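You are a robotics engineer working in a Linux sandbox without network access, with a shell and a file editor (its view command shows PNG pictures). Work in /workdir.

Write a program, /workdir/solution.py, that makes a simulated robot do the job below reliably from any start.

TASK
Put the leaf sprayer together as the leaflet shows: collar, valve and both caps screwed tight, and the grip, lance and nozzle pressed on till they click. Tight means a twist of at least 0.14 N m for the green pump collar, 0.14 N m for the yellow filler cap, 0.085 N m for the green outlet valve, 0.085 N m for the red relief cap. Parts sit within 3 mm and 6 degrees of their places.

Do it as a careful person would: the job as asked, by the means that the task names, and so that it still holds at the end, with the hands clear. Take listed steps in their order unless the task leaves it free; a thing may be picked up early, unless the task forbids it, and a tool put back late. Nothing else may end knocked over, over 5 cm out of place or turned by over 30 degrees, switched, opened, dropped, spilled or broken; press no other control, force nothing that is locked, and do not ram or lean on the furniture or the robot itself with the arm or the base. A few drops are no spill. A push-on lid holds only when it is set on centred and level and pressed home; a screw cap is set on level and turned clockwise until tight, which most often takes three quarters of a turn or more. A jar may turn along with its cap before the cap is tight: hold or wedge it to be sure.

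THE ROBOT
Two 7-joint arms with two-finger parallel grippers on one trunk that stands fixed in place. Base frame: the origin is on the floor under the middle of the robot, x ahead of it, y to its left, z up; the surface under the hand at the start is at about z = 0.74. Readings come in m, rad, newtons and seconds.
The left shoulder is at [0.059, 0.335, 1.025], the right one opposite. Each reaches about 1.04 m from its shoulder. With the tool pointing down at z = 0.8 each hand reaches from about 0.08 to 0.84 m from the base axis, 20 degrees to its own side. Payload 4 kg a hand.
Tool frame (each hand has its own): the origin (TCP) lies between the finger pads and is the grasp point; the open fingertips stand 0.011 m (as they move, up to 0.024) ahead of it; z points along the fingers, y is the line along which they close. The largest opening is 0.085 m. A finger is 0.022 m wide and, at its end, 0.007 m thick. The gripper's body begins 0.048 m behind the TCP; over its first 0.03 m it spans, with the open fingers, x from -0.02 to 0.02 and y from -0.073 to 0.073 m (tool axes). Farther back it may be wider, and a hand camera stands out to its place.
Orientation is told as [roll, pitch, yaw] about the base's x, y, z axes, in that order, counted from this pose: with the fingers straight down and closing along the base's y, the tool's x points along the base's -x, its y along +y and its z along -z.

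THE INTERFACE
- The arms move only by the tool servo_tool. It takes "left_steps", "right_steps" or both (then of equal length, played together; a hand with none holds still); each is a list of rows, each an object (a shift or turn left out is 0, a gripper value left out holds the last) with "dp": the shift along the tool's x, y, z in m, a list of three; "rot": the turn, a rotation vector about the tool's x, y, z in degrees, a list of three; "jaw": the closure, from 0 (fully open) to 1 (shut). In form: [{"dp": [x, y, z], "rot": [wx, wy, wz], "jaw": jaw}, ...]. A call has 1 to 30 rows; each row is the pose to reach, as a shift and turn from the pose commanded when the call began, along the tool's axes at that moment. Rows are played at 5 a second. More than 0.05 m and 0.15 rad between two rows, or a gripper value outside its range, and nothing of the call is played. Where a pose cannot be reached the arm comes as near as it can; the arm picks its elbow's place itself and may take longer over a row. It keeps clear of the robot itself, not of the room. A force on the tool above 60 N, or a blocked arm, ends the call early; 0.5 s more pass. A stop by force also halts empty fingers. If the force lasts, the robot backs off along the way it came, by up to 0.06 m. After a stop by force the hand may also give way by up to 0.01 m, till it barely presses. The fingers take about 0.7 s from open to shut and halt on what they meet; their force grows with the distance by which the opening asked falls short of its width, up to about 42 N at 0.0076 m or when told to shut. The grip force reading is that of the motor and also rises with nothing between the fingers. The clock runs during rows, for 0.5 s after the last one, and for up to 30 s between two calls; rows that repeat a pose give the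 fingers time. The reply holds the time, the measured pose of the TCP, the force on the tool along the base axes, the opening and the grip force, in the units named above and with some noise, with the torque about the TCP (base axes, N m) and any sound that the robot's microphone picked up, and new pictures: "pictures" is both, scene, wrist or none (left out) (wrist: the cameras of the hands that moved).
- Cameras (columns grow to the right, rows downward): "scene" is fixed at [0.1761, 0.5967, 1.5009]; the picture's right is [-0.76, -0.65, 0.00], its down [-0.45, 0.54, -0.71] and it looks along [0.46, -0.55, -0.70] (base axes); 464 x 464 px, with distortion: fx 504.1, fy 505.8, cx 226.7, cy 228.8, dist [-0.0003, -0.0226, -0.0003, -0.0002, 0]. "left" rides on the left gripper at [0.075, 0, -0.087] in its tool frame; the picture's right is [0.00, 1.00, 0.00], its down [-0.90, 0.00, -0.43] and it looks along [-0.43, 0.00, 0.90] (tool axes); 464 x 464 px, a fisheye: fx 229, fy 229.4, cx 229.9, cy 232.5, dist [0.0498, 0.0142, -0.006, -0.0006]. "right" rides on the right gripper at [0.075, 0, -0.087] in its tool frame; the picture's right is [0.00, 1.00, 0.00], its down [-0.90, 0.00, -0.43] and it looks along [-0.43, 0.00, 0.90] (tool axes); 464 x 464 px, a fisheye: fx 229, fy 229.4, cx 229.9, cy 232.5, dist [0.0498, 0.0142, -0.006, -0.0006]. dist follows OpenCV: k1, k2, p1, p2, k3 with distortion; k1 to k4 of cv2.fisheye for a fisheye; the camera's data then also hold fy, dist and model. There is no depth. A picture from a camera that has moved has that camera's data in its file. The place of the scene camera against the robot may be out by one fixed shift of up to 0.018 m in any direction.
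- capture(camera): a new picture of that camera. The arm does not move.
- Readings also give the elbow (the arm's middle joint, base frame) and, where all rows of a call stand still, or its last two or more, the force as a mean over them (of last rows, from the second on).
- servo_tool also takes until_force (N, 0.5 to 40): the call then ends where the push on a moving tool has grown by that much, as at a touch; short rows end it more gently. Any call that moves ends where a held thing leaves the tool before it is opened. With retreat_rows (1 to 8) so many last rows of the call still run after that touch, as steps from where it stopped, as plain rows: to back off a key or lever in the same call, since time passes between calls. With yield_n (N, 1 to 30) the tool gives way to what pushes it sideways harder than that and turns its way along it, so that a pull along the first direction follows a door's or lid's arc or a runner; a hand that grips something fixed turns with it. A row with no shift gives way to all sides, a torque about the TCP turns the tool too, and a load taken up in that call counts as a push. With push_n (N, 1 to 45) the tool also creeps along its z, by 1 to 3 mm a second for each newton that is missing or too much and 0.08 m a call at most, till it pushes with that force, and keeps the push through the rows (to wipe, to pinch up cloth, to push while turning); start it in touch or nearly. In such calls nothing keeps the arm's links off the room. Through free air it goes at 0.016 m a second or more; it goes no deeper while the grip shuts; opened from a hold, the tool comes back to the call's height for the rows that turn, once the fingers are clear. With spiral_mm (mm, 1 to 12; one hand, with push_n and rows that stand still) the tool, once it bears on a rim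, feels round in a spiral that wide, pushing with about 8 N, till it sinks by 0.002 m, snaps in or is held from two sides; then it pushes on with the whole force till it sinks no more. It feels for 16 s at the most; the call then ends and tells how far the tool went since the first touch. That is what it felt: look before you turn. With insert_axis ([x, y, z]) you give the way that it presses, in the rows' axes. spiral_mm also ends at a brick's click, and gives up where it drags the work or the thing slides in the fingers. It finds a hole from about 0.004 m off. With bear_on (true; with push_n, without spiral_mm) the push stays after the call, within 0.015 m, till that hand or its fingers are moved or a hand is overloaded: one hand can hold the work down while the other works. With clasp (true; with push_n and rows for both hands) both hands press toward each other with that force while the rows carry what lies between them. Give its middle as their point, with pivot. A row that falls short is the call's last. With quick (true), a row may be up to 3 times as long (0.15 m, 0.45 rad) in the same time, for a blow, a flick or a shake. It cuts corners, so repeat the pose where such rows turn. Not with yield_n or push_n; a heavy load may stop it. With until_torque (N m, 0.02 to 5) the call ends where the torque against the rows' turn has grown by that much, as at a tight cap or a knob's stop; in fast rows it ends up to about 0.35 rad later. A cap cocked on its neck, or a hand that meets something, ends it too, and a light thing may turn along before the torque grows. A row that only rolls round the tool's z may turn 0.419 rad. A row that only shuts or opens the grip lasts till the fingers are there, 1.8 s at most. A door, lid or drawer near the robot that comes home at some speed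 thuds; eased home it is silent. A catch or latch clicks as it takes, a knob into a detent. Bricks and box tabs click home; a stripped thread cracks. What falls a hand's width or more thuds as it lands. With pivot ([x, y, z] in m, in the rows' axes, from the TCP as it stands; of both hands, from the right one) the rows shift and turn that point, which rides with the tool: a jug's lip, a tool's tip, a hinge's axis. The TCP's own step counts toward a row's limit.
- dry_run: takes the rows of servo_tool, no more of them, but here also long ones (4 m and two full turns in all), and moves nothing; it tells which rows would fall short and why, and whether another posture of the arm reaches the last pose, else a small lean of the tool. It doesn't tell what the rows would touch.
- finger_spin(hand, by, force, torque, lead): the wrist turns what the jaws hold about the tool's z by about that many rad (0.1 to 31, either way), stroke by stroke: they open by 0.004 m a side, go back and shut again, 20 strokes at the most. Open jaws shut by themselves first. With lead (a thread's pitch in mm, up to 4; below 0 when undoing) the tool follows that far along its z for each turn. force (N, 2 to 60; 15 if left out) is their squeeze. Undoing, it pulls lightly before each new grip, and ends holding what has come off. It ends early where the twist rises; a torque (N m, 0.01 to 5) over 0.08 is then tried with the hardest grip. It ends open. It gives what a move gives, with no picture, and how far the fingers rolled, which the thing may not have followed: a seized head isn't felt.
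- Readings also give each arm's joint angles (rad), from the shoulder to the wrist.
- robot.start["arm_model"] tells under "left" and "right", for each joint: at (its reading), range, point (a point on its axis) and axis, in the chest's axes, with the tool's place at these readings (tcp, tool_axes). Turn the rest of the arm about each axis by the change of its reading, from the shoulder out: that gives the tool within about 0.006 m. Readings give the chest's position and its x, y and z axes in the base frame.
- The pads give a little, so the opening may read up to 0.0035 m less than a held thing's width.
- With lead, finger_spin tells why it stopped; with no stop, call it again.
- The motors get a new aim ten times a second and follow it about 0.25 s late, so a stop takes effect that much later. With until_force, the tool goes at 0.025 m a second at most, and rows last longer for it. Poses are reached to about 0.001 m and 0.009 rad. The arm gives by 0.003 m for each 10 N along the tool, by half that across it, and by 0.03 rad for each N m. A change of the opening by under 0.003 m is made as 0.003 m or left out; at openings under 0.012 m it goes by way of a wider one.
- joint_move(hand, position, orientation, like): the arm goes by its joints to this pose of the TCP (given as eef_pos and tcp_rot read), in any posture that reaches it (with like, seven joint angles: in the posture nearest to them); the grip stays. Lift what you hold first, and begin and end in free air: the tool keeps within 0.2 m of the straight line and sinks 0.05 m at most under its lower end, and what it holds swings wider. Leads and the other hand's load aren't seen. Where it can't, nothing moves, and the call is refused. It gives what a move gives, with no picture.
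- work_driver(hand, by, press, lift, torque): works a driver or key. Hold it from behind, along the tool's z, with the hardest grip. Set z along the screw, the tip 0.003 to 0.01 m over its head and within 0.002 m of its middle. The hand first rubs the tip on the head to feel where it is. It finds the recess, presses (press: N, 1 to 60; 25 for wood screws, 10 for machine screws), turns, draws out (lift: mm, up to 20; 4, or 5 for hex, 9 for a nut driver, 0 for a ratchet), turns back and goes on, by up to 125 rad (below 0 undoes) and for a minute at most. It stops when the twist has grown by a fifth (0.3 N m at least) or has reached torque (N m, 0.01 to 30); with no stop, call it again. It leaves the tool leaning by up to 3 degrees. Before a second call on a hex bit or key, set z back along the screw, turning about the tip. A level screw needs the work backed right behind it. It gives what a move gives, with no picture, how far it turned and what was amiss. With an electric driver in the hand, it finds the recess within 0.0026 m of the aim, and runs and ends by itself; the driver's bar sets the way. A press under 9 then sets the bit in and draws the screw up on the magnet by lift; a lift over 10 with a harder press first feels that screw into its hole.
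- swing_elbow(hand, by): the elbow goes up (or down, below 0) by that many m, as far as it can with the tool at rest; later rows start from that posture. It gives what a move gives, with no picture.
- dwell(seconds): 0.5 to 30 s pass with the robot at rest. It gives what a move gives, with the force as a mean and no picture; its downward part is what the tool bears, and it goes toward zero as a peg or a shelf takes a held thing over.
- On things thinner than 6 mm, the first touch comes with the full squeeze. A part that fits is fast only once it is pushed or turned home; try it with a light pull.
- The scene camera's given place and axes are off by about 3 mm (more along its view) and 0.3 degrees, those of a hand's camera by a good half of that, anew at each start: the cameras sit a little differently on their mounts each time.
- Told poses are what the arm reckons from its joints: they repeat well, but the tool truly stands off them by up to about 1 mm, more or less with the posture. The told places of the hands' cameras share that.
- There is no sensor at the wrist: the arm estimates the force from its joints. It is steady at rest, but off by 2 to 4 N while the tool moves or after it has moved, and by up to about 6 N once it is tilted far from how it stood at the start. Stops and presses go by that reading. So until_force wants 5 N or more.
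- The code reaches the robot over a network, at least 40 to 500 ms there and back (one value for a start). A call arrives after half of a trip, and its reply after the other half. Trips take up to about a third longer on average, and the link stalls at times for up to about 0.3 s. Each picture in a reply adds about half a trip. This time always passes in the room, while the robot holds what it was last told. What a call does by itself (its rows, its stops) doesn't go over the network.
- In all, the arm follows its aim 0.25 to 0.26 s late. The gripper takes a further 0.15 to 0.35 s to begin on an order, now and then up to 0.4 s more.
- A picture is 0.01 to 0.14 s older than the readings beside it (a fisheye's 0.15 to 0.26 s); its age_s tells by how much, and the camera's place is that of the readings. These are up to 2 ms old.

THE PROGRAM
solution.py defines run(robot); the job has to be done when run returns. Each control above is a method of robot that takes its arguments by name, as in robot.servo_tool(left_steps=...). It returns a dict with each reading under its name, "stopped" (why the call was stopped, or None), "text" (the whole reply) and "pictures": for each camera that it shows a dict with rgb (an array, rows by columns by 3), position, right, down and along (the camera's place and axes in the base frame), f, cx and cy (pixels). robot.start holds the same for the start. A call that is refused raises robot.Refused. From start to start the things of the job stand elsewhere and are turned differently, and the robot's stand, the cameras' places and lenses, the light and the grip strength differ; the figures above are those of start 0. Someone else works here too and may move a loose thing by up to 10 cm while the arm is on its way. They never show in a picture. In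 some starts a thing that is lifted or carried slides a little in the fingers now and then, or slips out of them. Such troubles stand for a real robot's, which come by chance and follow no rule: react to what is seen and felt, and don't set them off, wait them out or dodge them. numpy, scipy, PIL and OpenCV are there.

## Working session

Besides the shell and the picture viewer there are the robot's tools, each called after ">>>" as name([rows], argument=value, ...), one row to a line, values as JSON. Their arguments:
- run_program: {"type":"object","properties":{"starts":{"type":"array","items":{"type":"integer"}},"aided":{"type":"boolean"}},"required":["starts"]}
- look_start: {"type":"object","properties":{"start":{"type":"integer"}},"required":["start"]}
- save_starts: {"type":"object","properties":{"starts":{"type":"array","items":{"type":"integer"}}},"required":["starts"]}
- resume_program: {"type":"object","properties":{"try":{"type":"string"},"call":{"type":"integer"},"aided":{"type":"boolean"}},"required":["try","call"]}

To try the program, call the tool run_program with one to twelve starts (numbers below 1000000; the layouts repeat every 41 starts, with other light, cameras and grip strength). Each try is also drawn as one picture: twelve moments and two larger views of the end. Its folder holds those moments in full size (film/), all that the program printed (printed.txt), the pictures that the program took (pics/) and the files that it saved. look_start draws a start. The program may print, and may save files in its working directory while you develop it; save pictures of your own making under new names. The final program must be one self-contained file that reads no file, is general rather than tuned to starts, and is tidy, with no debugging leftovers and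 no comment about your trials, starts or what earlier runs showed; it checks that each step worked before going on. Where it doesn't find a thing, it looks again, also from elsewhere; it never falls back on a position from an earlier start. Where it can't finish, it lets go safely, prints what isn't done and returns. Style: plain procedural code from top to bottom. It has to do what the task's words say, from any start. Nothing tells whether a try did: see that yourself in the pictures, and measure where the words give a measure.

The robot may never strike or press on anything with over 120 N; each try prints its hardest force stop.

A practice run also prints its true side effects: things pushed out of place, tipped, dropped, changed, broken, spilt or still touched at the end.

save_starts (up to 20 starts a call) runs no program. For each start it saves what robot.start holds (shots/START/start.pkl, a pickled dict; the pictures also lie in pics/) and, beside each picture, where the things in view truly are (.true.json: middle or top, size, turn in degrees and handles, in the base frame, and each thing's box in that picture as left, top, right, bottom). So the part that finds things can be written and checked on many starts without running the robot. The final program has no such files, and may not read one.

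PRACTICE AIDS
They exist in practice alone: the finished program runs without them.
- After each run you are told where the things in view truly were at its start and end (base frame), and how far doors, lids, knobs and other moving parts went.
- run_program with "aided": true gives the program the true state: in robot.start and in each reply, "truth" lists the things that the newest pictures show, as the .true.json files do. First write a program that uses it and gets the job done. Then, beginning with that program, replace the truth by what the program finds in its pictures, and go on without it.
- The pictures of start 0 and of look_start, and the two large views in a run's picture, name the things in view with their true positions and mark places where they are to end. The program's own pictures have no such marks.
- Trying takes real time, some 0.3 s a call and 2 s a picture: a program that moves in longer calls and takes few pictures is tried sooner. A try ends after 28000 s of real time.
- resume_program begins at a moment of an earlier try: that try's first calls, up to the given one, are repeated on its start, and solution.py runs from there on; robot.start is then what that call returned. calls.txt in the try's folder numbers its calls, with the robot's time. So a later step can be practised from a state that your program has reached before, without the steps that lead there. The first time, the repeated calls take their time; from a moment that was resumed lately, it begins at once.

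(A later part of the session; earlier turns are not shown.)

```bash
cd /workdir && ls -la . src dev && cat src/a_const.py src/b_geom.py
```

```text
.:
total 68
drwxr-xr-x  8 agent agent  4096 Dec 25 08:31 .
drwxr-xr-x 22 root  root   4096 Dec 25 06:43 ..
drwxr-xr-x  2 agent agent  4096 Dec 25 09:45 dev
drwxr-xr-x  2 agent agent  4096 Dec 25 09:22 pics
drwxr-xr-x 22 agent agent  4096 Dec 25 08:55 runs
drwxr-xr-x 46 agent agent  4096 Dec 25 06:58 shots
-rw-r--r--  1 agent agent 27016 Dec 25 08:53 solution.py
drwxr-xr-x  2 agent agent  4096 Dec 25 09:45 src
drwxr-xr-x  3 agent agent  4096 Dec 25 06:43 start0

dev:
total 25332
drwxr-xr-x 2 agent agent    4096 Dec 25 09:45 .
drwxr-xr-x 8 agent agent    4096 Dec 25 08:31 ..
-rw-r--r-- 1 agent agent 3027195 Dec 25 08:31 a.png
-rw-r--r-- 1 agent agent 2334197 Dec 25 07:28 b.png
-rw-r--r-- 1 agent agent    1822 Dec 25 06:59 cam.py
-rw-r--r-- 1 agent agent    1956 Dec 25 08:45 col.py
-rw-r--r-- 1 agent agent    2485 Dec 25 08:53 collect.py
-rw-r--r-- 1 agent agent     249 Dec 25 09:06 ds.py
-rw-r--r-- 1 agent agent    2000 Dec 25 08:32 e0.py
-rw-r--r-- 1 agent agent    1378 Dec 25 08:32 e1.py
-rw-r--r-- 1 agent agent    1311 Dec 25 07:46 exp.py
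-rw-r--r-- 1 agent agent    1379 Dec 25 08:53 fake.py
-rw-r--r-- 1 agent agent 3468200 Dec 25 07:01 leaf.png
-rw-r--r-- 1 agent agent    1059 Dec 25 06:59 lib0.py
-rw-r--r-- 1 agent agent    2688 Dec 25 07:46 lib1.py
-rw-r--r-- 1 agent agent 4052320 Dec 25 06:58 m0.png
-rw-r--r-- 1 agent agent 4225358 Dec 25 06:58 m1.png
-rw-r--r-- 1 agent agent 4111582 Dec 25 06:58 m2.png
-rw-r--r-- 1 agent agent     348 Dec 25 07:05 mont.py
-rw-r--r-- 1 agent agent    2209 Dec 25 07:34 ports.py
-rw-r--r-- 1 agent agent    1861 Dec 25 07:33 prof.py
-rw-r--r-- 1 agent agent 4589276 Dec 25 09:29 ref.pkl
-rw-r--r-- 1 agent agent    1247 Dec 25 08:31 t1.py
-rw-r--r-- 1 agent agent    1244 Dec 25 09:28 t10.py
-rw-r--r-- 1 agent agent    1478 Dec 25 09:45 t11.py
-rw-r--r-- 1 agent agent     876 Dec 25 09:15 t2.py
-rw-r--r-- 1 agent agent    1010 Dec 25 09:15 t3.py
-rw-r--r-- 1 agent agent     743 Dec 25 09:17 t4.py
-rw-r--r-- 1 agent agent    1064 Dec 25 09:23 t5.py
-rw-r--r-- 1 agent agent    1178 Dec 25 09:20 t6.py
-rw-r--r-- 1 agent agent    2371 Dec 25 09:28 t7.py
-rw-r--r-- 1 agent agent     818 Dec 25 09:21 t8.py
-rw-r--r-- 1 agent agent     554 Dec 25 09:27 t9.py
-rw-r--r-- 1 agent agent     192 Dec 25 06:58 truth.py
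-rw-r--r-- 1 agent agent     247 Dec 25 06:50 up.py
-rw-r--r-- 1 agent agent    2496 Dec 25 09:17 vt.py

src:
total 84
drwxr-xr-x 2 agent agent  4096 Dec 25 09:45 .
drwxr-xr-x 8 agent agent  4096 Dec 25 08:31 ..
-rw-r--r-- 1 agent agent  5982 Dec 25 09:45 a_const.py
-rw-r--r-- 1 agent agent  8120 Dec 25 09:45 b_geom.py
-rw-r--r-- 1 agent agent  2866 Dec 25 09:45 c_world.py
-rw-r--r-- 1 agent agent 10811 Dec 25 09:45 d_motion.py
-rw-r--r-- 1 agent agent 11855 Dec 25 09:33 e_vision.py
-rw-r--r-- 1 agent agent  9570 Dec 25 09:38 f_find.py
-rw-r--r-- 1 agent agent  6778 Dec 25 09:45 g_look.py
-rw-r--r-- 1 agent agent  9397 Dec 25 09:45 h_plan.py
"""Puts the leaf sprayer together as its leaflet shows.

Lengths are in mm and angles in degrees; only joint angles are in rad. A pose is a 4 x 4 matrix.
A part's own frame has its origin in the middle of its lower end and its z along its axis.
"""
import functools
from types import SimpleNamespace

import cv2
import numpy as np
from scipy import ndimage
from scipy.spatial.transform import Rotation

X, Y, Z = np.eye(3)
DOWNWARD = np.diag([-1.0, 1.0, -1.0, 1.0])
HANDS = ("left", "right")
NOTHING = np.zeros((0, 16))

SHOULDER = np.array([60.0, 330.0, 1025.0])
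UPPER_ARM, FOREARM, WRIST_TO_TCP, REACH = 420.8, 314.3, 309.5, 718
JOINT_LIMITS = np.array([2.0, 2.1, 2.9, 2.45, 2.3, 1.95, 2.85])
JOINT_STIFFNESS = 1.16e6  # N mm per rad
FULL_OPENING = 85.2
CAMERA = np.array([75.0, 0.0, -87.0])

TABLE_TOP, BOARD_TOP, TANK_HEIGHT = 740.0, 748.6, 95.0
HOVER = 10

# The stands on the board, from its middle: x, y, radius, height.
STANDS = [(70, 340, 13, 20), (60, 260, 19, 10), (60, 180, 21, 20), (100, -350, 13, 30),
          (-70, 335, 14, 14), (-110, 245, 15, 5), (-110, -305, 13, 10)]

# The tank's necks: x, y, and their turned sections as for the parts.
PUMP, FILLER, RELIEF, OUTLET = (0, 58), (0, -60), (-36, 0), (36, 0)
NECKS = {PUMP: [(95, 115, 21.5), (115, 122, 16.75)], FILLER: [(95, 113, 25)],
         RELIEF: [(95, 112, 9.5)], OUTLET: [(95, 112, 9.5)]}
BORES = {PUMP: (120.9, 14.3), FILLER: (111.9, 20.4), RELIEF: (109.6, 6.1), OUTLET: (109.6, 6.1)}

# The parts in the leaflet's order.
#   sections: turned sections (from z, to z, radius[, radius at the upper end]); colours: one for each section
#   holes: rims (z, radius) in the end faces
#   neck, mouth, rest: where it goes, the height at which it meets its partner, the height at which it comes to rest
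#   home: its height once it is screwed or pressed on; drop: how far it may fall when it is let go
#   band: the section that the fingers take
PARTS = {
    "seal": dict(sections=[(0, 8, 21.5)], colours=["coral"], holes=[(0, 17.5), (8, 17.5)],
                 neck=PUMP, mouth=122, rest=115.2, drop=5, band=0),
    "barrel": dict(sections=[(0, 88, 13.75), (88, 96, 21)], colours=["black"] * 2, holes=[(96, 11)],
                   neck=PUMP, mouth=123, rest=35.4, drop=6, band=1),
    "ball": dict(sections=[(0, 18.8, 9.4)], colours=["blue"], holes=[],
                 neck=PUMP, mouth=131.4, rest=39, drop=90, band=0),
    "plunger": dict(sections=[(0, 11, 10.5), (11, 107, 4), (107, 109, 4, 2.5)], colours=["coral", None, None], holes=[],
                    neck=PUMP, mouth=131.4, rest=57.9, drop=2, band=1),
    "collar": dict(sections=[(0, 33, 26.7)], colours=["green"], holes=[(0, 22), (33, 4.7)],
                   neck=PUMP, mouth=167, rest=110.9, home=105.2, drop=2, band=0, twist=0.14),
    "grip": dict(sections=[(0, 14, 9.5), (14, 24, 20), (24, 29, 20, 15)], colours=["black"] * 3, holes=[],
                 neck=PUMP, mouth=167, rest=160, home=153, drop=0, band=1),
    "poppet": dict(sections=[(0, 18, 5.5), (18, 28, 9.5)], colours=["brass"] * 2, holes=[],
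                   neck=RELIEF, mouth=112, rest=94, drop=4, band=1),
    "strainer": dict(sections=[(0, 3, 18, 20), (3, 42, 20), (42, 52, 25)], colours=["white"] * 3, holes=[(52, 17.5)],
                     neck=FILLER, mouth=113, rest=71, drop=5, band=2),
    "red cap": dict(sections=[(0, 28, 14.75)], colours=["red"], holes=[(0, 10.25), (28, 2)],
                    neck=RELIEF, mouth=122, rest=106, home=100, drop=2, band=0, twist=0.085),
    "yellow cap": dict(sections=[(0, 27, 29.5)], colours=["yellow"], holes=[(0, 25.25)],
                       neck=FILLER, mouth=123, rest=107, home=101, drop=2, band=0, twist=0.14),
    "dip tube": dict(sections=[(0, 80, 4.5), (80, 96, 5.6), (96, 106, 9.5)], colours=["white"] * 3, holes=[(106, 2.5)],
                     neck=OUTLET, mouth=112, rest=16, drop=4, band=2),
    "valve": dict(sections=[(0, 20, 15), (20, 24, 15, 12.6), (24, 45, 12.6), (45, 59, 10.6)], colours=["green"] * 4,
                  holes=[(0, 10.7), (59, 5.2)], neck=OUTLET, mouth=122, rest=106, home=100, drop=2, band=3, twist=0.085),
    "lance": dict(sections=[(0, 12, 4.75), (12, 29, 9), (29, 75, 4.5), (75, 89, 8)], colours=["brass"] * 4,
                  holes=[(89, 5)], neck=OUTLET, mouth=159, rest=153, home=147, drop=0, band=3),
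    "filter": dict(sections=[(0, 11, 4.3), (11, 19, 7.9)], colours=[None, "blue"], holes=[(19, 2)],
                   neck=OUTLET, mouth=236, rest=225, drop=3, band=1),
    "nozzle": dict(sections=[(0, 32, 12), (32, 34, 12, 10)], colours=["orange"] * 2, holes=[(0, 8.5)],
                   neck=OUTLET, mouth=244, rest=230, home=224, drop=0, band=0),
}

# The nozzle's spout points along its x: the height of the spout's axis, and its sections.
SPOUT_HEIGHT, SPOUT = 26, [(10, 21, 6.5), (21, 26, 6.5, 3)]

# Colours by hue, saturation and value against the tank's white: a shade has the colour where all terms are above 0.
COLOURS = {
    "red": lambda h, s, v: [(h + 14) / 5, (13 - h) / 4, (s - 0.33) / 0.1, (v - 0.1) / 0.1],
    "coral": lambda h, s, v: [(h - 4) / 4, (21 - h) / 4, (s + 0.3 * v - 0.74) / 0.1, (v - 0.12) / 0.1],
    "orange": lambda h, s, v: [(h - 11) / 4, (31 - h) / 4, (s + 0.45 * v - h / 100 - 0.73) / 0.1, (v - 0.15) / 0.1],
    "brass": lambda h, s, v: [(h - 27) / 4, (72 - h) / 5, (v - 0.1) / 0.1, (s - 0.13) / 0.1,
                              np.maximum((s + 0.3 * v - 0.83) / 0.1, np.minimum((h - 44) / 4, (v - 0.9) / 0.1))],
    "yellow": lambda h, s, v: [(h + 20 * s - 48) / 4, (58 - h) / 5, (s + 0.3 * v - 0.73) / 0.1, (v - 0.15) / 0.1],
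    "green": lambda h, s, v: [(h - 65) / 15, (170 - h) / 15, (s - 0.15) / 0.1, (v - 0.04) / 0.05],
    "blue": lambda h, s, v: [(h - 200) / 10, (262 - h) / 10, (s - 0.18) / 0.1, (v - 0.12) / 0.1],
    "black": lambda h, s, v: [(np.maximum(0.55 - 0.58 * s, 0.22) - v) / 0.1],
    "white": lambda h, s, v: [(0.52 - s - 0.33 * np.minimum(v, 1)) / 0.1, (v - 0.33) / 0.1],
}

state = SimpleNamespace()


# ---------------------------------------------------------------- geometry

def unit(v):
    return v / np.sqrt(np.square(v).sum(-1, keepdims=True) + 1e-24)


def pose(p=(0, 0, 0), R=np.eye(3)):
    T = np.eye(4)
    T[:3, :3], T[:3, 3] = R, p
    return T


def turn(axis, degrees):
    """A pose that turns about an axis through the origin."""
    return pose(R=cv2.Rodrigues(np.radians(np.multiply(axis, degrees)))[0])


def inverse(T):
    return pose(-T[:3, 3] @ T[:3, :3], T[:3, :3].T)


def carry(T, points):
    return np.asarray(points, float) @ T[:3, :3].T + T[:3, 3]


def shifted(T, by):
    return pose(T[:3, 3] + by, T[:3, :3])


def nudged(T, step):
    """T shifted by step[:3] (mm) and turned about its own origin by step[3:] (degrees)."""
    return pose(T[:3, 3] + step[:3], turn(step[3:6], 1)[:3, :3] @ T[:3, :3])


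def angle(a, b):
    return np.degrees(np.arccos(np.clip(np.dot(a, b), -1, 1)))


def gap(A, B):
    """Distance (mm) and angle (degrees) between two poses."""
    return np.linalg.norm(A[:3, 3] - B[:3, 3]), angle(1, (np.sum(A[:3, :3] * B[:3, :3]) - 1) / 2)


def heading(v):
    return np.degrees(np.arctan2(v[1], v[0]))


def wrapped(degrees):
    return (degrees + 180) % 360 - 180


def line(A, B, step=40, bend=8):
    """Poses on the straight way from A to B, without A."""
    far, bent = gap(A, B)
    n = int(max(far / step, bent / bend)) + 1
    whole = np.r_[B[:3, 3] - A[:3, 3], Rotation.from_matrix(B[:3, :3] @ A[:3, :3].T).as_rotvec(degrees=True)]
    return [nudged(A, whole * k / n) for k in range(1, n + 1)]


# A solid is a row: its pose (3 x 4), its three half sizes, and 1 for a cylinder or 0 for a box.

def box(x0, x1, y0, y1, z0, z1, cylinder=0):
    low, high = np.array([x0, y0, z0], float), np.array([x1, y1, z1], float)
    return np.r_[pose((low + high) / 2)[:3].ravel(), abs(high - low) / 2, cylinder]


def cylinder(r, z0, z1, x=0, y=0):
    return box(x - r, x + r, y - r, y + r, z0, z1, 1)


def placed(T, solids):
    solids = np.array(solids, float).reshape(-1, 16)
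    frames = T[:3, :3] @ solids[:, :12].reshape(-1, 3, 4)
    frames[:, :, 3] += T[:3, 3]
    return np.c_[frames.reshape(-1, 12), solids[:, 12:]]


def within(solids, points):
    """The points in the frame of each solid."""
    frames = solids[:, :12].reshape(-1, 3, 4)
    return (points - frames[:, None, :, 3]) @ frames[:, :, :3]


def distances(solids, points):
    """Signed distance from each solid to each point."""
    p = abs(within(solids, points))
    curved = solids[:, 15] > 0
    p[curved, :, 0] = np.hypot(p[curved, :, 0], p[curved, :, 1])
    p[curved, :, 1] = 0
    p -= solids[:, None, 12:15]
    return np.linalg.norm(np.maximum(p, 0), axis=2) + np.minimum(p.max(2), 0)


def clearance(solids, points, enough=25):
    """The least distance between the solids and the points, counted up to enough."""
    groups = np.resize(points, (len(points) // 24 + 1, 24, 3))
    centres = groups.mean(1)
    near = distances(solids, centres) < np.sqrt(np.square(groups - centres[:, None]).sum(2).max(1)) + enough
    return min(enough, distances(solids[near.any(1)], groups[near.any(0)].reshape(-1, 3)).min()) if near.any() else enough


def hidden(solids, eye, points, grow=0.0):
    """Which of the points lie behind a solid as seen from the eye."""
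    if len(solids) > 8 and len(points):
        centre = points.mean(0)
        spread = np.linalg.norm(points - centre, axis=1).max()
        along = np.linspace(eye, centre, 16)
        room = np.linspace(0, spread, 16) + np.linalg.norm(centre - eye) / 30 + abs(grow) * 2
        solids = solids[(distances(solids, along) < room).any(1)]
    o = within(solids, eye[None])
    d = within(solids, points) - o + 1e-9
    half = solids[:, None, 12:15] + grow
    a, b = (-half - o) / d, (half - o) / d
    a, b = np.minimum(a, b).T, np.maximum(a, b).T
    enter, leave = np.maximum(np.maximum(a[0], a[1]), a[2]).T, np.minimum(np.minimum(b[0], b[1]), b[2]).T
    dd = d[..., 0] ** 2 + d[..., 1] ** 2
    middle = -(o[..., 0] * d[..., 0] + o[..., 1] * d[..., 1]) / dd
    spread = middle ** 2 - (o[..., 0] ** 2 + o[..., 1] ** 2 - half[..., 0] ** 2) / dd
    spread = np.where(solids[:, 15:] > 0, np.sqrt(np.maximum(spread, 0)), np.inf)
    enter, leave = np.maximum(enter, middle - spread), np.minimum(leave, middle + spread)
    return ((enter < leave) & (enter < 1) & (leave > 0)).any(0)


def skin(solids, spacing, grow=0):
    """Points that cover the surface of the solids."""
    points = []
    for s in solids:
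        axes = [np.linspace(-h, h, int(2 * h / spacing) + 2) for h in s[12:15] + grow]
        p = np.stack(np.meshgrid(*axes), -1).reshape(-1, 3)
        p = p[(abs(p) > s[12:15] + grow - 1e-6).any(1)]
        if s[15]:
            p[:, :2] = unit(p[:, :2]) * abs(p[:, :2]).max(1, keepdims=True)
        points.append(carry(s[:12].reshape(3, 4), p))
    return np.vstack(points)


# ---------------------------------------------------------------- the hand and the arm

def tip(width):
    """How far the fingertips stand ahead of the TCP at this opening."""
    return np.sqrt(57.5 ** 2 - (width / 2 - 5.5) ** 2) - 33


def link(y0, z0, y1, z1, half_thickness, half_width):
    length = np.hypot(y1 - y0, z1 - z0)
    T = pose((0, y0, z0)) @ turn(X, np.degrees(np.arctan2(y0 - y1, z1 - z0)))
    return placed(T, box(-half_width, half_width, -half_thickness, half_thickness, -3, length + 3))[0]


@functools.lru_cache(None)
def hand_shape(width):
    """The hand at this opening in its tool frame: the solids, and points on their skin."""
    y, z = width / 2, tip(width)
    finger = [box(-11, 11, y, y + 7.5, z - 38, z), box(-8, 8, y + 7, y + 13.5, z - 38, z - 6)]
    links = [link(y + 9, z - 34, y + 25, z - 50, 6, 13), link(y + 25, z - 50, 59 + width / 20, -64 - width / 4, 6, 13),
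             link(y + 7, z - 45, 13, -77, 5, 19), link(59 + width / 20, -64 - width / 4, 30, -84, 6, 13)]
    finger, links = [np.vstack([s, placed(turn(Z, 180), s)]) for s in (finger, links)]
    body = np.array([box(-20, 20, -22, 22, -70, -48), box(-32, 32, -40, 40, -100, -66), cylinder(40, -160, -96),
                     cylinder(46, -330, -160), box(-58, -30, -19, 19, -123, -83), box(35, 84, -46, 46, -166, -128)])
    camera = np.array([box(60, 97, -18, 18, -118, -81)])
    points = np.vstack([skin(finger, 5), skin(links, 9, 1), skin(body[:1], 9), skin(body[1:], 15, 4), skin(camera, 10, 4)])
    return np.vstack([finger, links, body]), points


def mirrored(hand, T):
    """The right arm is the mirror image of the left one."""
    return T * np.outer([1, -1, 1, 1], [1, -1, 1, 1]) if hand == "right" else T


def posture(hand, T, like=None):
    """Joint angles, elbow up, that put the tool at T, or None. With like: the nearest ones, whatever the limits."""
    T = mirrored(hand, T)
    w = T[:3, 3] - WRIST_TO_TCP * T[:3, 2] - SHOULDER
    far = np.linalg.norm(w)
    if like is None and not 290 < far < REACH:
        return None
    q1 = -np.arctan2(w[1], w[0])
    q4 = np.arccos(np.clip((far ** 2 - UPPER_ARM ** 2 - FOREARM ** 2) / (2 * UPPER_ARM * FOREARM), -1, 1))
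    q2 = np.arccos(w[2] / far) - np.arctan2(FOREARM * np.sin(q4), UPPER_ARM + FOREARM * np.cos(q4))
    c, s, cp, sp = np.cos(q1), np.sin(q1), np.cos(q2 + q4), np.sin(q2 + q4)
    M = np.array([[cp * c, -cp * s, -sp], [s, c, 0], [sp * c, -sp * s, cp]]) @ T[:3, :3]
    found = []
    for bend in (1, -1):
        q5, q7 = np.arctan2(bend * M[1, 2], bend * M[0, 2]), np.arctan2(-bend * M[2, 1], bend * M[2, 0])
        q = np.array([q1, q2, 0, q4, q5, bend * np.arccos(np.clip(M[2, 2], -1, 1)), q7])
        if like is not None:
            found.append(q + 2 * np.pi * np.round((like - q) / (2 * np.pi)))
        elif (abs(q) < JOINT_LIMITS).all():
            return q
    return min(found, key=lambda q: abs(q - like).sum(), default=None)


def tool_pose(hand, q):
    q = np.degrees(q)
    T = pose(SHOULDER) @ turn(Z, -q[0]) @ turn(Y, q[1]) @ pose(UPPER_ARM * Z) @ turn(Z, q[2]) @ turn(Y, q[3])
    return mirrored(hand, T @ pose(FOREARM * Z) @ turn(Z, q[4]) @ turn(Y, q[5]) @ turn(Z, q[6] + 180) @ pose(WRIST_TO_TCP * Z))
```

```bash
cd /workdir && cat src/c_world.py src/d_motion.py
```

```text
# ---------------------------------------------------------------- what stands on the table

def height(name):
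    return PARTS[name]["sections"][-1][1]


def middle(name, T):
    return carry(T, height(name) / 2 * Z)


def turned_pieces(name):
    """The frame, the section and the colour of each turned piece of a part."""
    pieces = [(np.eye(4), s, colour or "plain") for s, colour in zip(PARTS[name]["sections"], PARTS[name]["colours"])]
    return pieces + [(pose(SPOUT_HEIGHT * Z) @ turn(Y, 90), s, "orange") for s in SPOUT if name == "nozzle"]


@functools.lru_cache(None)
def part_solids(name):
    if name == "seal":
        return np.vstack([placed(turn(Z, a), box(17.5, 21.3, -3, 3, 0, 8)) for a in range(0, 360, 15)])
    return np.vstack([placed(frame, cylinder((s[2] + s[-1]) / 2, s[0], s[1])) for frame, s, _ in turned_pieces(name)])


@functools.lru_cache(None)
def part_skin(name):
    return skin(part_solids(name), 6)


def tank_solids(skip=None):
    """The tank with all that is on it so far, in its own frame."""
    solids = [box(-60, 60, -100, 100, 0, TANK_HEIGHT), box(-8, 8, -152, -100, 24, 88)]
    solids += [cylinder(r, z0, z1, *neck) for neck, sections in NECKS.items() for z0, z1, r in sections]
    return np.vstack(solids + [placed(T, part_solids(name)) for name, T in state.mounted.items() if name != skip])


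def screens(name):
    """What may hide this part from a camera: the leaflet, the stands, the tank and the other parts."""
    leaflet = placed(pose((178, 0, -9)) @ turn(Y, 28), box(0, 60, 25, 495, -20, 315))
    fixed = np.vstack([leaflet] + [cylinder(r, 0, h, x, y) for x, y, r, h in STANDS])
    others = [placed(T, part_solids(n)) for n, T in state.loose.items() if n != name]
    return np.vstack([placed(state.board, fixed), placed(state.tank, tank_solids(name))] + others)


def obstacles(skip=None):
    """All that the hands keep clear of. Till the tank is found, that is the whole space where it may stand."""
    table = box(200, 1200, -1200, 1200, 600, TABLE_TOP)
    if state.tank is None:
        return np.array([table, box(400, 900, -600, 600, 600, TABLE_TOP + 140), box(770, 1100, -100, 600, 600, 1020)])
    return np.vstack([table, placed(state.board, box(-150, 150, -400, 400, -20, 0)), screens(skip)])


def floor_under(point):
    """The height of the table, the board or the tank's top at this place."""
    if (abs(carry(inverse(state.tank), point)[:2]) < [60, 100]).all():
        return BOARD_TOP + TANK_HEIGHT
    return BOARD_TOP if (abs(carry(inverse(state.board), point)[:2]) < [150, 400]).all() else TABLE_TOP


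def floors_near(point, radius=12):
    return [floor_under(point + radius * d) for d in (X, -X, Y, -Y)]


def on_neck(name, z):
    """The pose in the tank's frame of a part that stands on its neck at this height."""
    return pose((*PARTS[name]["neck"], z)) @ turn(Z, 180)


# ---------------------------------------------------------------- moving

class Trouble(Exception):
    """A step did not go as planned."""


def order(control, **arguments):
    state.reading = getattr(state.robot, control)(**arguments)
    state.clicked |= "click" in str(state.reading.get("heard"))
    return state.reading


def measured(hand):
    R = Rotation.from_euler("xyz", state.reading[hand + "_tcp_rot"]).as_matrix()
    return pose(np.multiply(state.reading[hand + "_eef_pos"], 1000), R) @ DOWNWARD


def joints(hand):
    return np.array(state.reading[hand + "_joint angles"], float)


def opening(hand):
    return 1000 * state.reading[hand + "_grip_width"]


def force(hand):
    return np.array(state.reading.get(hand + "_mean force", state.reading[hand + "_wrist_force"]), float)


def other(hand):
    return HANDS[hand == "left"]


def jaw(width):
    return float(np.clip(1 - width / FULL_OPENING, 0, 1))


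def set_jaws(hand, width):
    order("servo_tool", **{hand + "_steps": [{"jaw": jaw(width)}]})
    return opening(hand)


def play(hand, poses, width=None, **options):
    """Plays the poses as rows and keeps track of the commanded pose. False if the rows were stopped."""
    while poses:
        start, rows = state.aim[hand], []
        for T in poses[:30]:
            D = inverse(start) @ T
            rot = Rotation.from_matrix(D[:3, :3]).as_rotvec(degrees=True)
            rows.append({"dp": (D[:3, 3] / 1000).tolist(), "rot": rot.tolist()})
            if width is not None:
                rows[-1]["jaw"] = jaw(width)
            if np.linalg.norm(rot) > 150:
                break
        played, poses = poses[:len(rows)], poses[len(rows):]
        reply = order("servo_tool", **{hand + "_steps": rows}, **options)
        state.aim[hand] = played[-1]
        if reply["stopped"]:
            here = measured(hand)
            way = [T for A, B in zip([start] + played, played) for T in line(A, B, 0.3, 0.3)]
            on_the_way = "row's line" in reply["text"]
            state.aim[hand] = min(way, key=lambda T: np.hypot(*gap(T, here))) if on_the_way else here
            return False
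    return True


def settle(hand):
    """With the tool in free air, its measured pose tells what the commanded one is. True if they agreed."""
    here = measured(hand)
    far, bent = gap(here, state.aim[hand])
    state.aim[hand] = here if far > 1.5 or bent > 1.2 else line(state.aim[hand], here, far / 2.5 + 1e-6, 360)[0]
    return far < 3 and bent < 2


def through(hand, goals, step):
    return [T for A, B in zip((state.aim[hand], *goals), goals) for T in line(A, B, step)]


def glide(hand, *goals, width=None, step=25):
    """Moves through free air along straight lines."""
    way = through(hand, goals, step)
    arrived = play(hand, way + way[-1:], width)
    return settle(hand) and arrived


def feel(hand, *goals, step=4.5, newtons=7):
    """Moves slowly through the goals and stops at a touch. Gives how far short of the last one the tool stands."""
    play(hand, through(hand, goals, step), until_force=newtons)
    return gap(measured(hand), goals[-1])[0]


def pushing(hand, T, newtons):
    """The pose to command so that the tool, held at T, pushes straight down with this force: the arm gives."""
    push = -newtons * Z
    step = np.r_[0.15 * (push + T[:3, 2] * (T[:3, 2] @ push)), 0, 0, 0]
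    elbow = np.multiply(state.reading[hand + "_elbow"], 1000)
    for joint in (mirrored(hand, pose(SHOULDER))[:3, 3], elbow, carry(T, -WRIST_TO_TCP * Z)):
        give = np.cross(T[:3, 3] - joint, push) / JOINT_STIFFNESS
        step += np.r_[np.cross(give, T[:3, 3] - joint), np.degrees(give)]
    return nudged(T, step)


def load(hand, width=None):
    """Points that cover the hand and what it holds, in the tool's frame."""
    points = hand_shape(round(opening(hand) if width is None else width))[1]
    if state.held.get(hand):
        name, T = state.held[hand]
        points = np.vstack([points, carry(T, part_skin(name))])
    return points


def hand_solids(hand):
    return placed(measured(hand), hand_shape(round(opening(hand)))[0])


def raised(hand, T, points, level):
    """T lifted until all the points are above the level, and kept where the arm is neither stretched nor upright."""
    T = mirrored(hand, shifted(T, max(0, level - carry(T, points)[:, 2].min()) * Z))
    w = T[:3, 3] - WRIST_TO_TCP * T[:3, 2] - SHOULDER
    out = np.hypot(w[0], w[1])
    nearest = 0.22 * UPPER_ARM + np.sqrt(max(FOREARM ** 2 - (0.975 * UPPER_ARM - w[2]) ** 2, 0))
    farthest = np.sqrt(max((REACH - 1) ** 2 - w[2] ** 2, 0))
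    return mirrored(hand, shifted(T, (np.clip(out, nearest, farthest) - out) * unit(w * [1, 1, 0])))


def swing(hand, A, B, qa, qb):
    """The tool's poses while the joints go evenly from qa to qb."""
    n = int(abs(qb - qa).max() / 0.02) + 2
    off = A[:3, 3] - tool_pose(hand, qa)[:3, 3]
    fine = [shifted(tool_pose(hand, qa + (qb - qa) * k / n), off * (1 - k / n)) for k in range(1, n)] + [B]
    way, last = [], A
    for T, following in zip(fine, fine[1:]):
        far, bent = gap(last, following)
        if far > 42 or bent > 7.8:
            way, last = way + line(last, T, 45, 8.2), T
    return way + line(last, B, 45, 8.2)


def is_free(start, way, points, solids, margin):
    """Whether the way keeps the margin, or at least as much room as there is at its ends."""
    margin = min([margin] + [clearance(solids, carry(T, points)) - 1 for T in (start, way[-1])])
    fine = (T for A, B in zip([start] + way, way) for T in line(A, B, 15, 5))
    return all(clearance(solids, carry(T, points), max(margin, 0)) >= margin for T in fine)


def route(hand, goal, points):
    """A free way to the goal: the poses up, across and down, and the joint angles at the end of the way across."""
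    start, solids = state.aim[hand], np.vstack([obstacles(), hand_solids(other(hand))])
    q_start, q_goal = posture(hand, start, joints(hand)), posture(hand, goal)
    far, bent = gap(start, goal)
    if far < 110 and abs(q_goal - q_start).max() < 0.6 and is_free(start, line(start, goal), points, solids, 8):
        return [], line(start, goal), [], q_goal
    turned_over = q_start[5] * q_goal[5] < 0
    for level in TABLE_TOP + np.array([125, 160, 200, 240, 290, 340]):
        A, B = raised(hand, start, points, level), raised(hand, goal, points, level)
        qa, qb = posture(hand, A, q_start), posture(hand, B, q_goal)
        up, across, down = line(start, A), swing(hand, A, B, qa, qb), line(B, goal)
        blanket = box(200, 1200, -1200, 1200, 600, TABLE_TOP + (150 if turned_over else 100))
        if (is_free(start, up, points, solids, 10) and is_free(B, down, points, solids, 10)
                and all(clearance(np.vstack([solids, blanket]), carry(T, points), 60) > (50 if turned_over else 18)
                        for P, Q in zip([A] + across, across) for T in line(P, Q, 20, 5))):
            return up, across, down, qb
    raise Trouble("no free way for the %s hand" % hand)


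def by_joints(hand, T, q):
    """Goes to T in the posture q, from and to places high above the table."""
    rpy = Rotation.from_matrix((T @ DOWNWARD)[:3, :3]).as_euler("xyz")
    try:
        order("joint_move", hand=hand, position=(T[:3, 3] / 1000).tolist(), orientation=rpy.tolist(), like=q.tolist())
    except state.robot.Refused:
        raise Trouble("the %s arm cannot change its posture" % hand)
    state.aim[hand] = T


def travel(hand, goal, width=None):
    """Takes the hand to the goal around all that is known, after the other hand has made room."""
    if state.at_work == other(hand):
        park(other(hand))
    state.at_work = hand
    points = load(hand) if width is None else np.vstack([load(hand), load(hand, width)])
    for attempt in range(3):
        up, across, down, q = route(hand, goal, points)
        if up and (attempt or q[5] * joints(hand)[5] < 0):
            arrived = play(hand, up)
            if arrived:
                by_joints(hand, across[-1], q)
                arrived = play(hand, down + [goal], width)
        else:
            way = up + across + down
            way = [T for before, T in zip([state.aim[hand]] + way, way) if max(gap(before, T)) > 0.01]
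            arrived = play(hand, way + [goal], width)
        if not arrived:
            settle(hand)
            raise Trouble("the %s hand was stopped on its way" % hand)
        if settle(hand):
            if abs(joints(hand)[2]) > 0.9 and joints(hand)[1] > 0.45:
                order("swing_elbow", hand=hand, by=0.3)
                settle(hand)
            return
    raise Trouble("the %s hand does not get to its place" % hand)


def park(hand):
    state.at_work = hand
    for yaw in sorted((90, 180, 250), key=lambda a: abs(wrapped(a - heading(-mirrored(hand, state.aim[hand])[:3, 0])))):
        goal = mirrored(hand, pose((480, 560, 1000)) @ turn(Z, yaw) @ DOWNWARD)
        if posture(hand, goal) is not None:
            travel(hand, goal)
            break
    state.at_work = None


def effort(hand, q, before=None):
    """A price for a posture: for its distance from the one before, a nearly straight wrist and a stretched elbow."""
    before = joints(hand) if before is None else before
    return (0.35 * abs(q - before).max() + 1.5 * (q[5] * before[5] < 0) + 12 * max(0, 0.5 - abs(q[5]))
            + 4 * max(0, 0.7 - q[3]) + 10 * max(0, 0.3 - q[1]) + 2 * max(0, abs(q[6]) - 2.5))


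def viewpoint(target, distance, hands=HANDS, unlike=()):
    """The hand and tool pose from which the target is best seen, if possible not from the places in unlike."""
    solids, choices = obstacles(), []
    blockers = solids[distances(solids, target[None])[:, 0] > 12]
    for hand in hands:
        outward = unit((target - SHOULDER * [1, 1 if hand == "left" else -1, 1]) * [1, 1, 0])
        for lean in range(0, 60, 12):
            for yaw in range(0, 360, 20):
                T = pose(target) @ turn(np.cross(outward, Z), lean) @ turn(Z, yaw) @ DOWNWARD @ pose((-18, 0, -distance))
                q = posture(hand, T)
                if q is not None:
                    sight = unit(carry(T, CAMERA) - target)
                    alike = sum(max(0, 32 - angle(sight, unit(eye - target))) for eye in unlike)
                    change = 2.5 * (state.at_work == other(hand))
                    choices.append((lean / 20 + effort(hand, q) + alike / 6 + change, hand, T))
    best = None
    for price, hand, T in sorted(choices, key=lambda c: c[0]):
        if best and price >= best[0]:
            break
        if clearance(solids, carry(T, load(hand))) > 14:
            price += 8 * hidden(blockers, carry(T, CAMERA), target + 12 * np.array([X, -X, Y, -Y])).mean()
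            if not best or price < best[0]:
                best = price, hand, T
    return best and best[1:]
```

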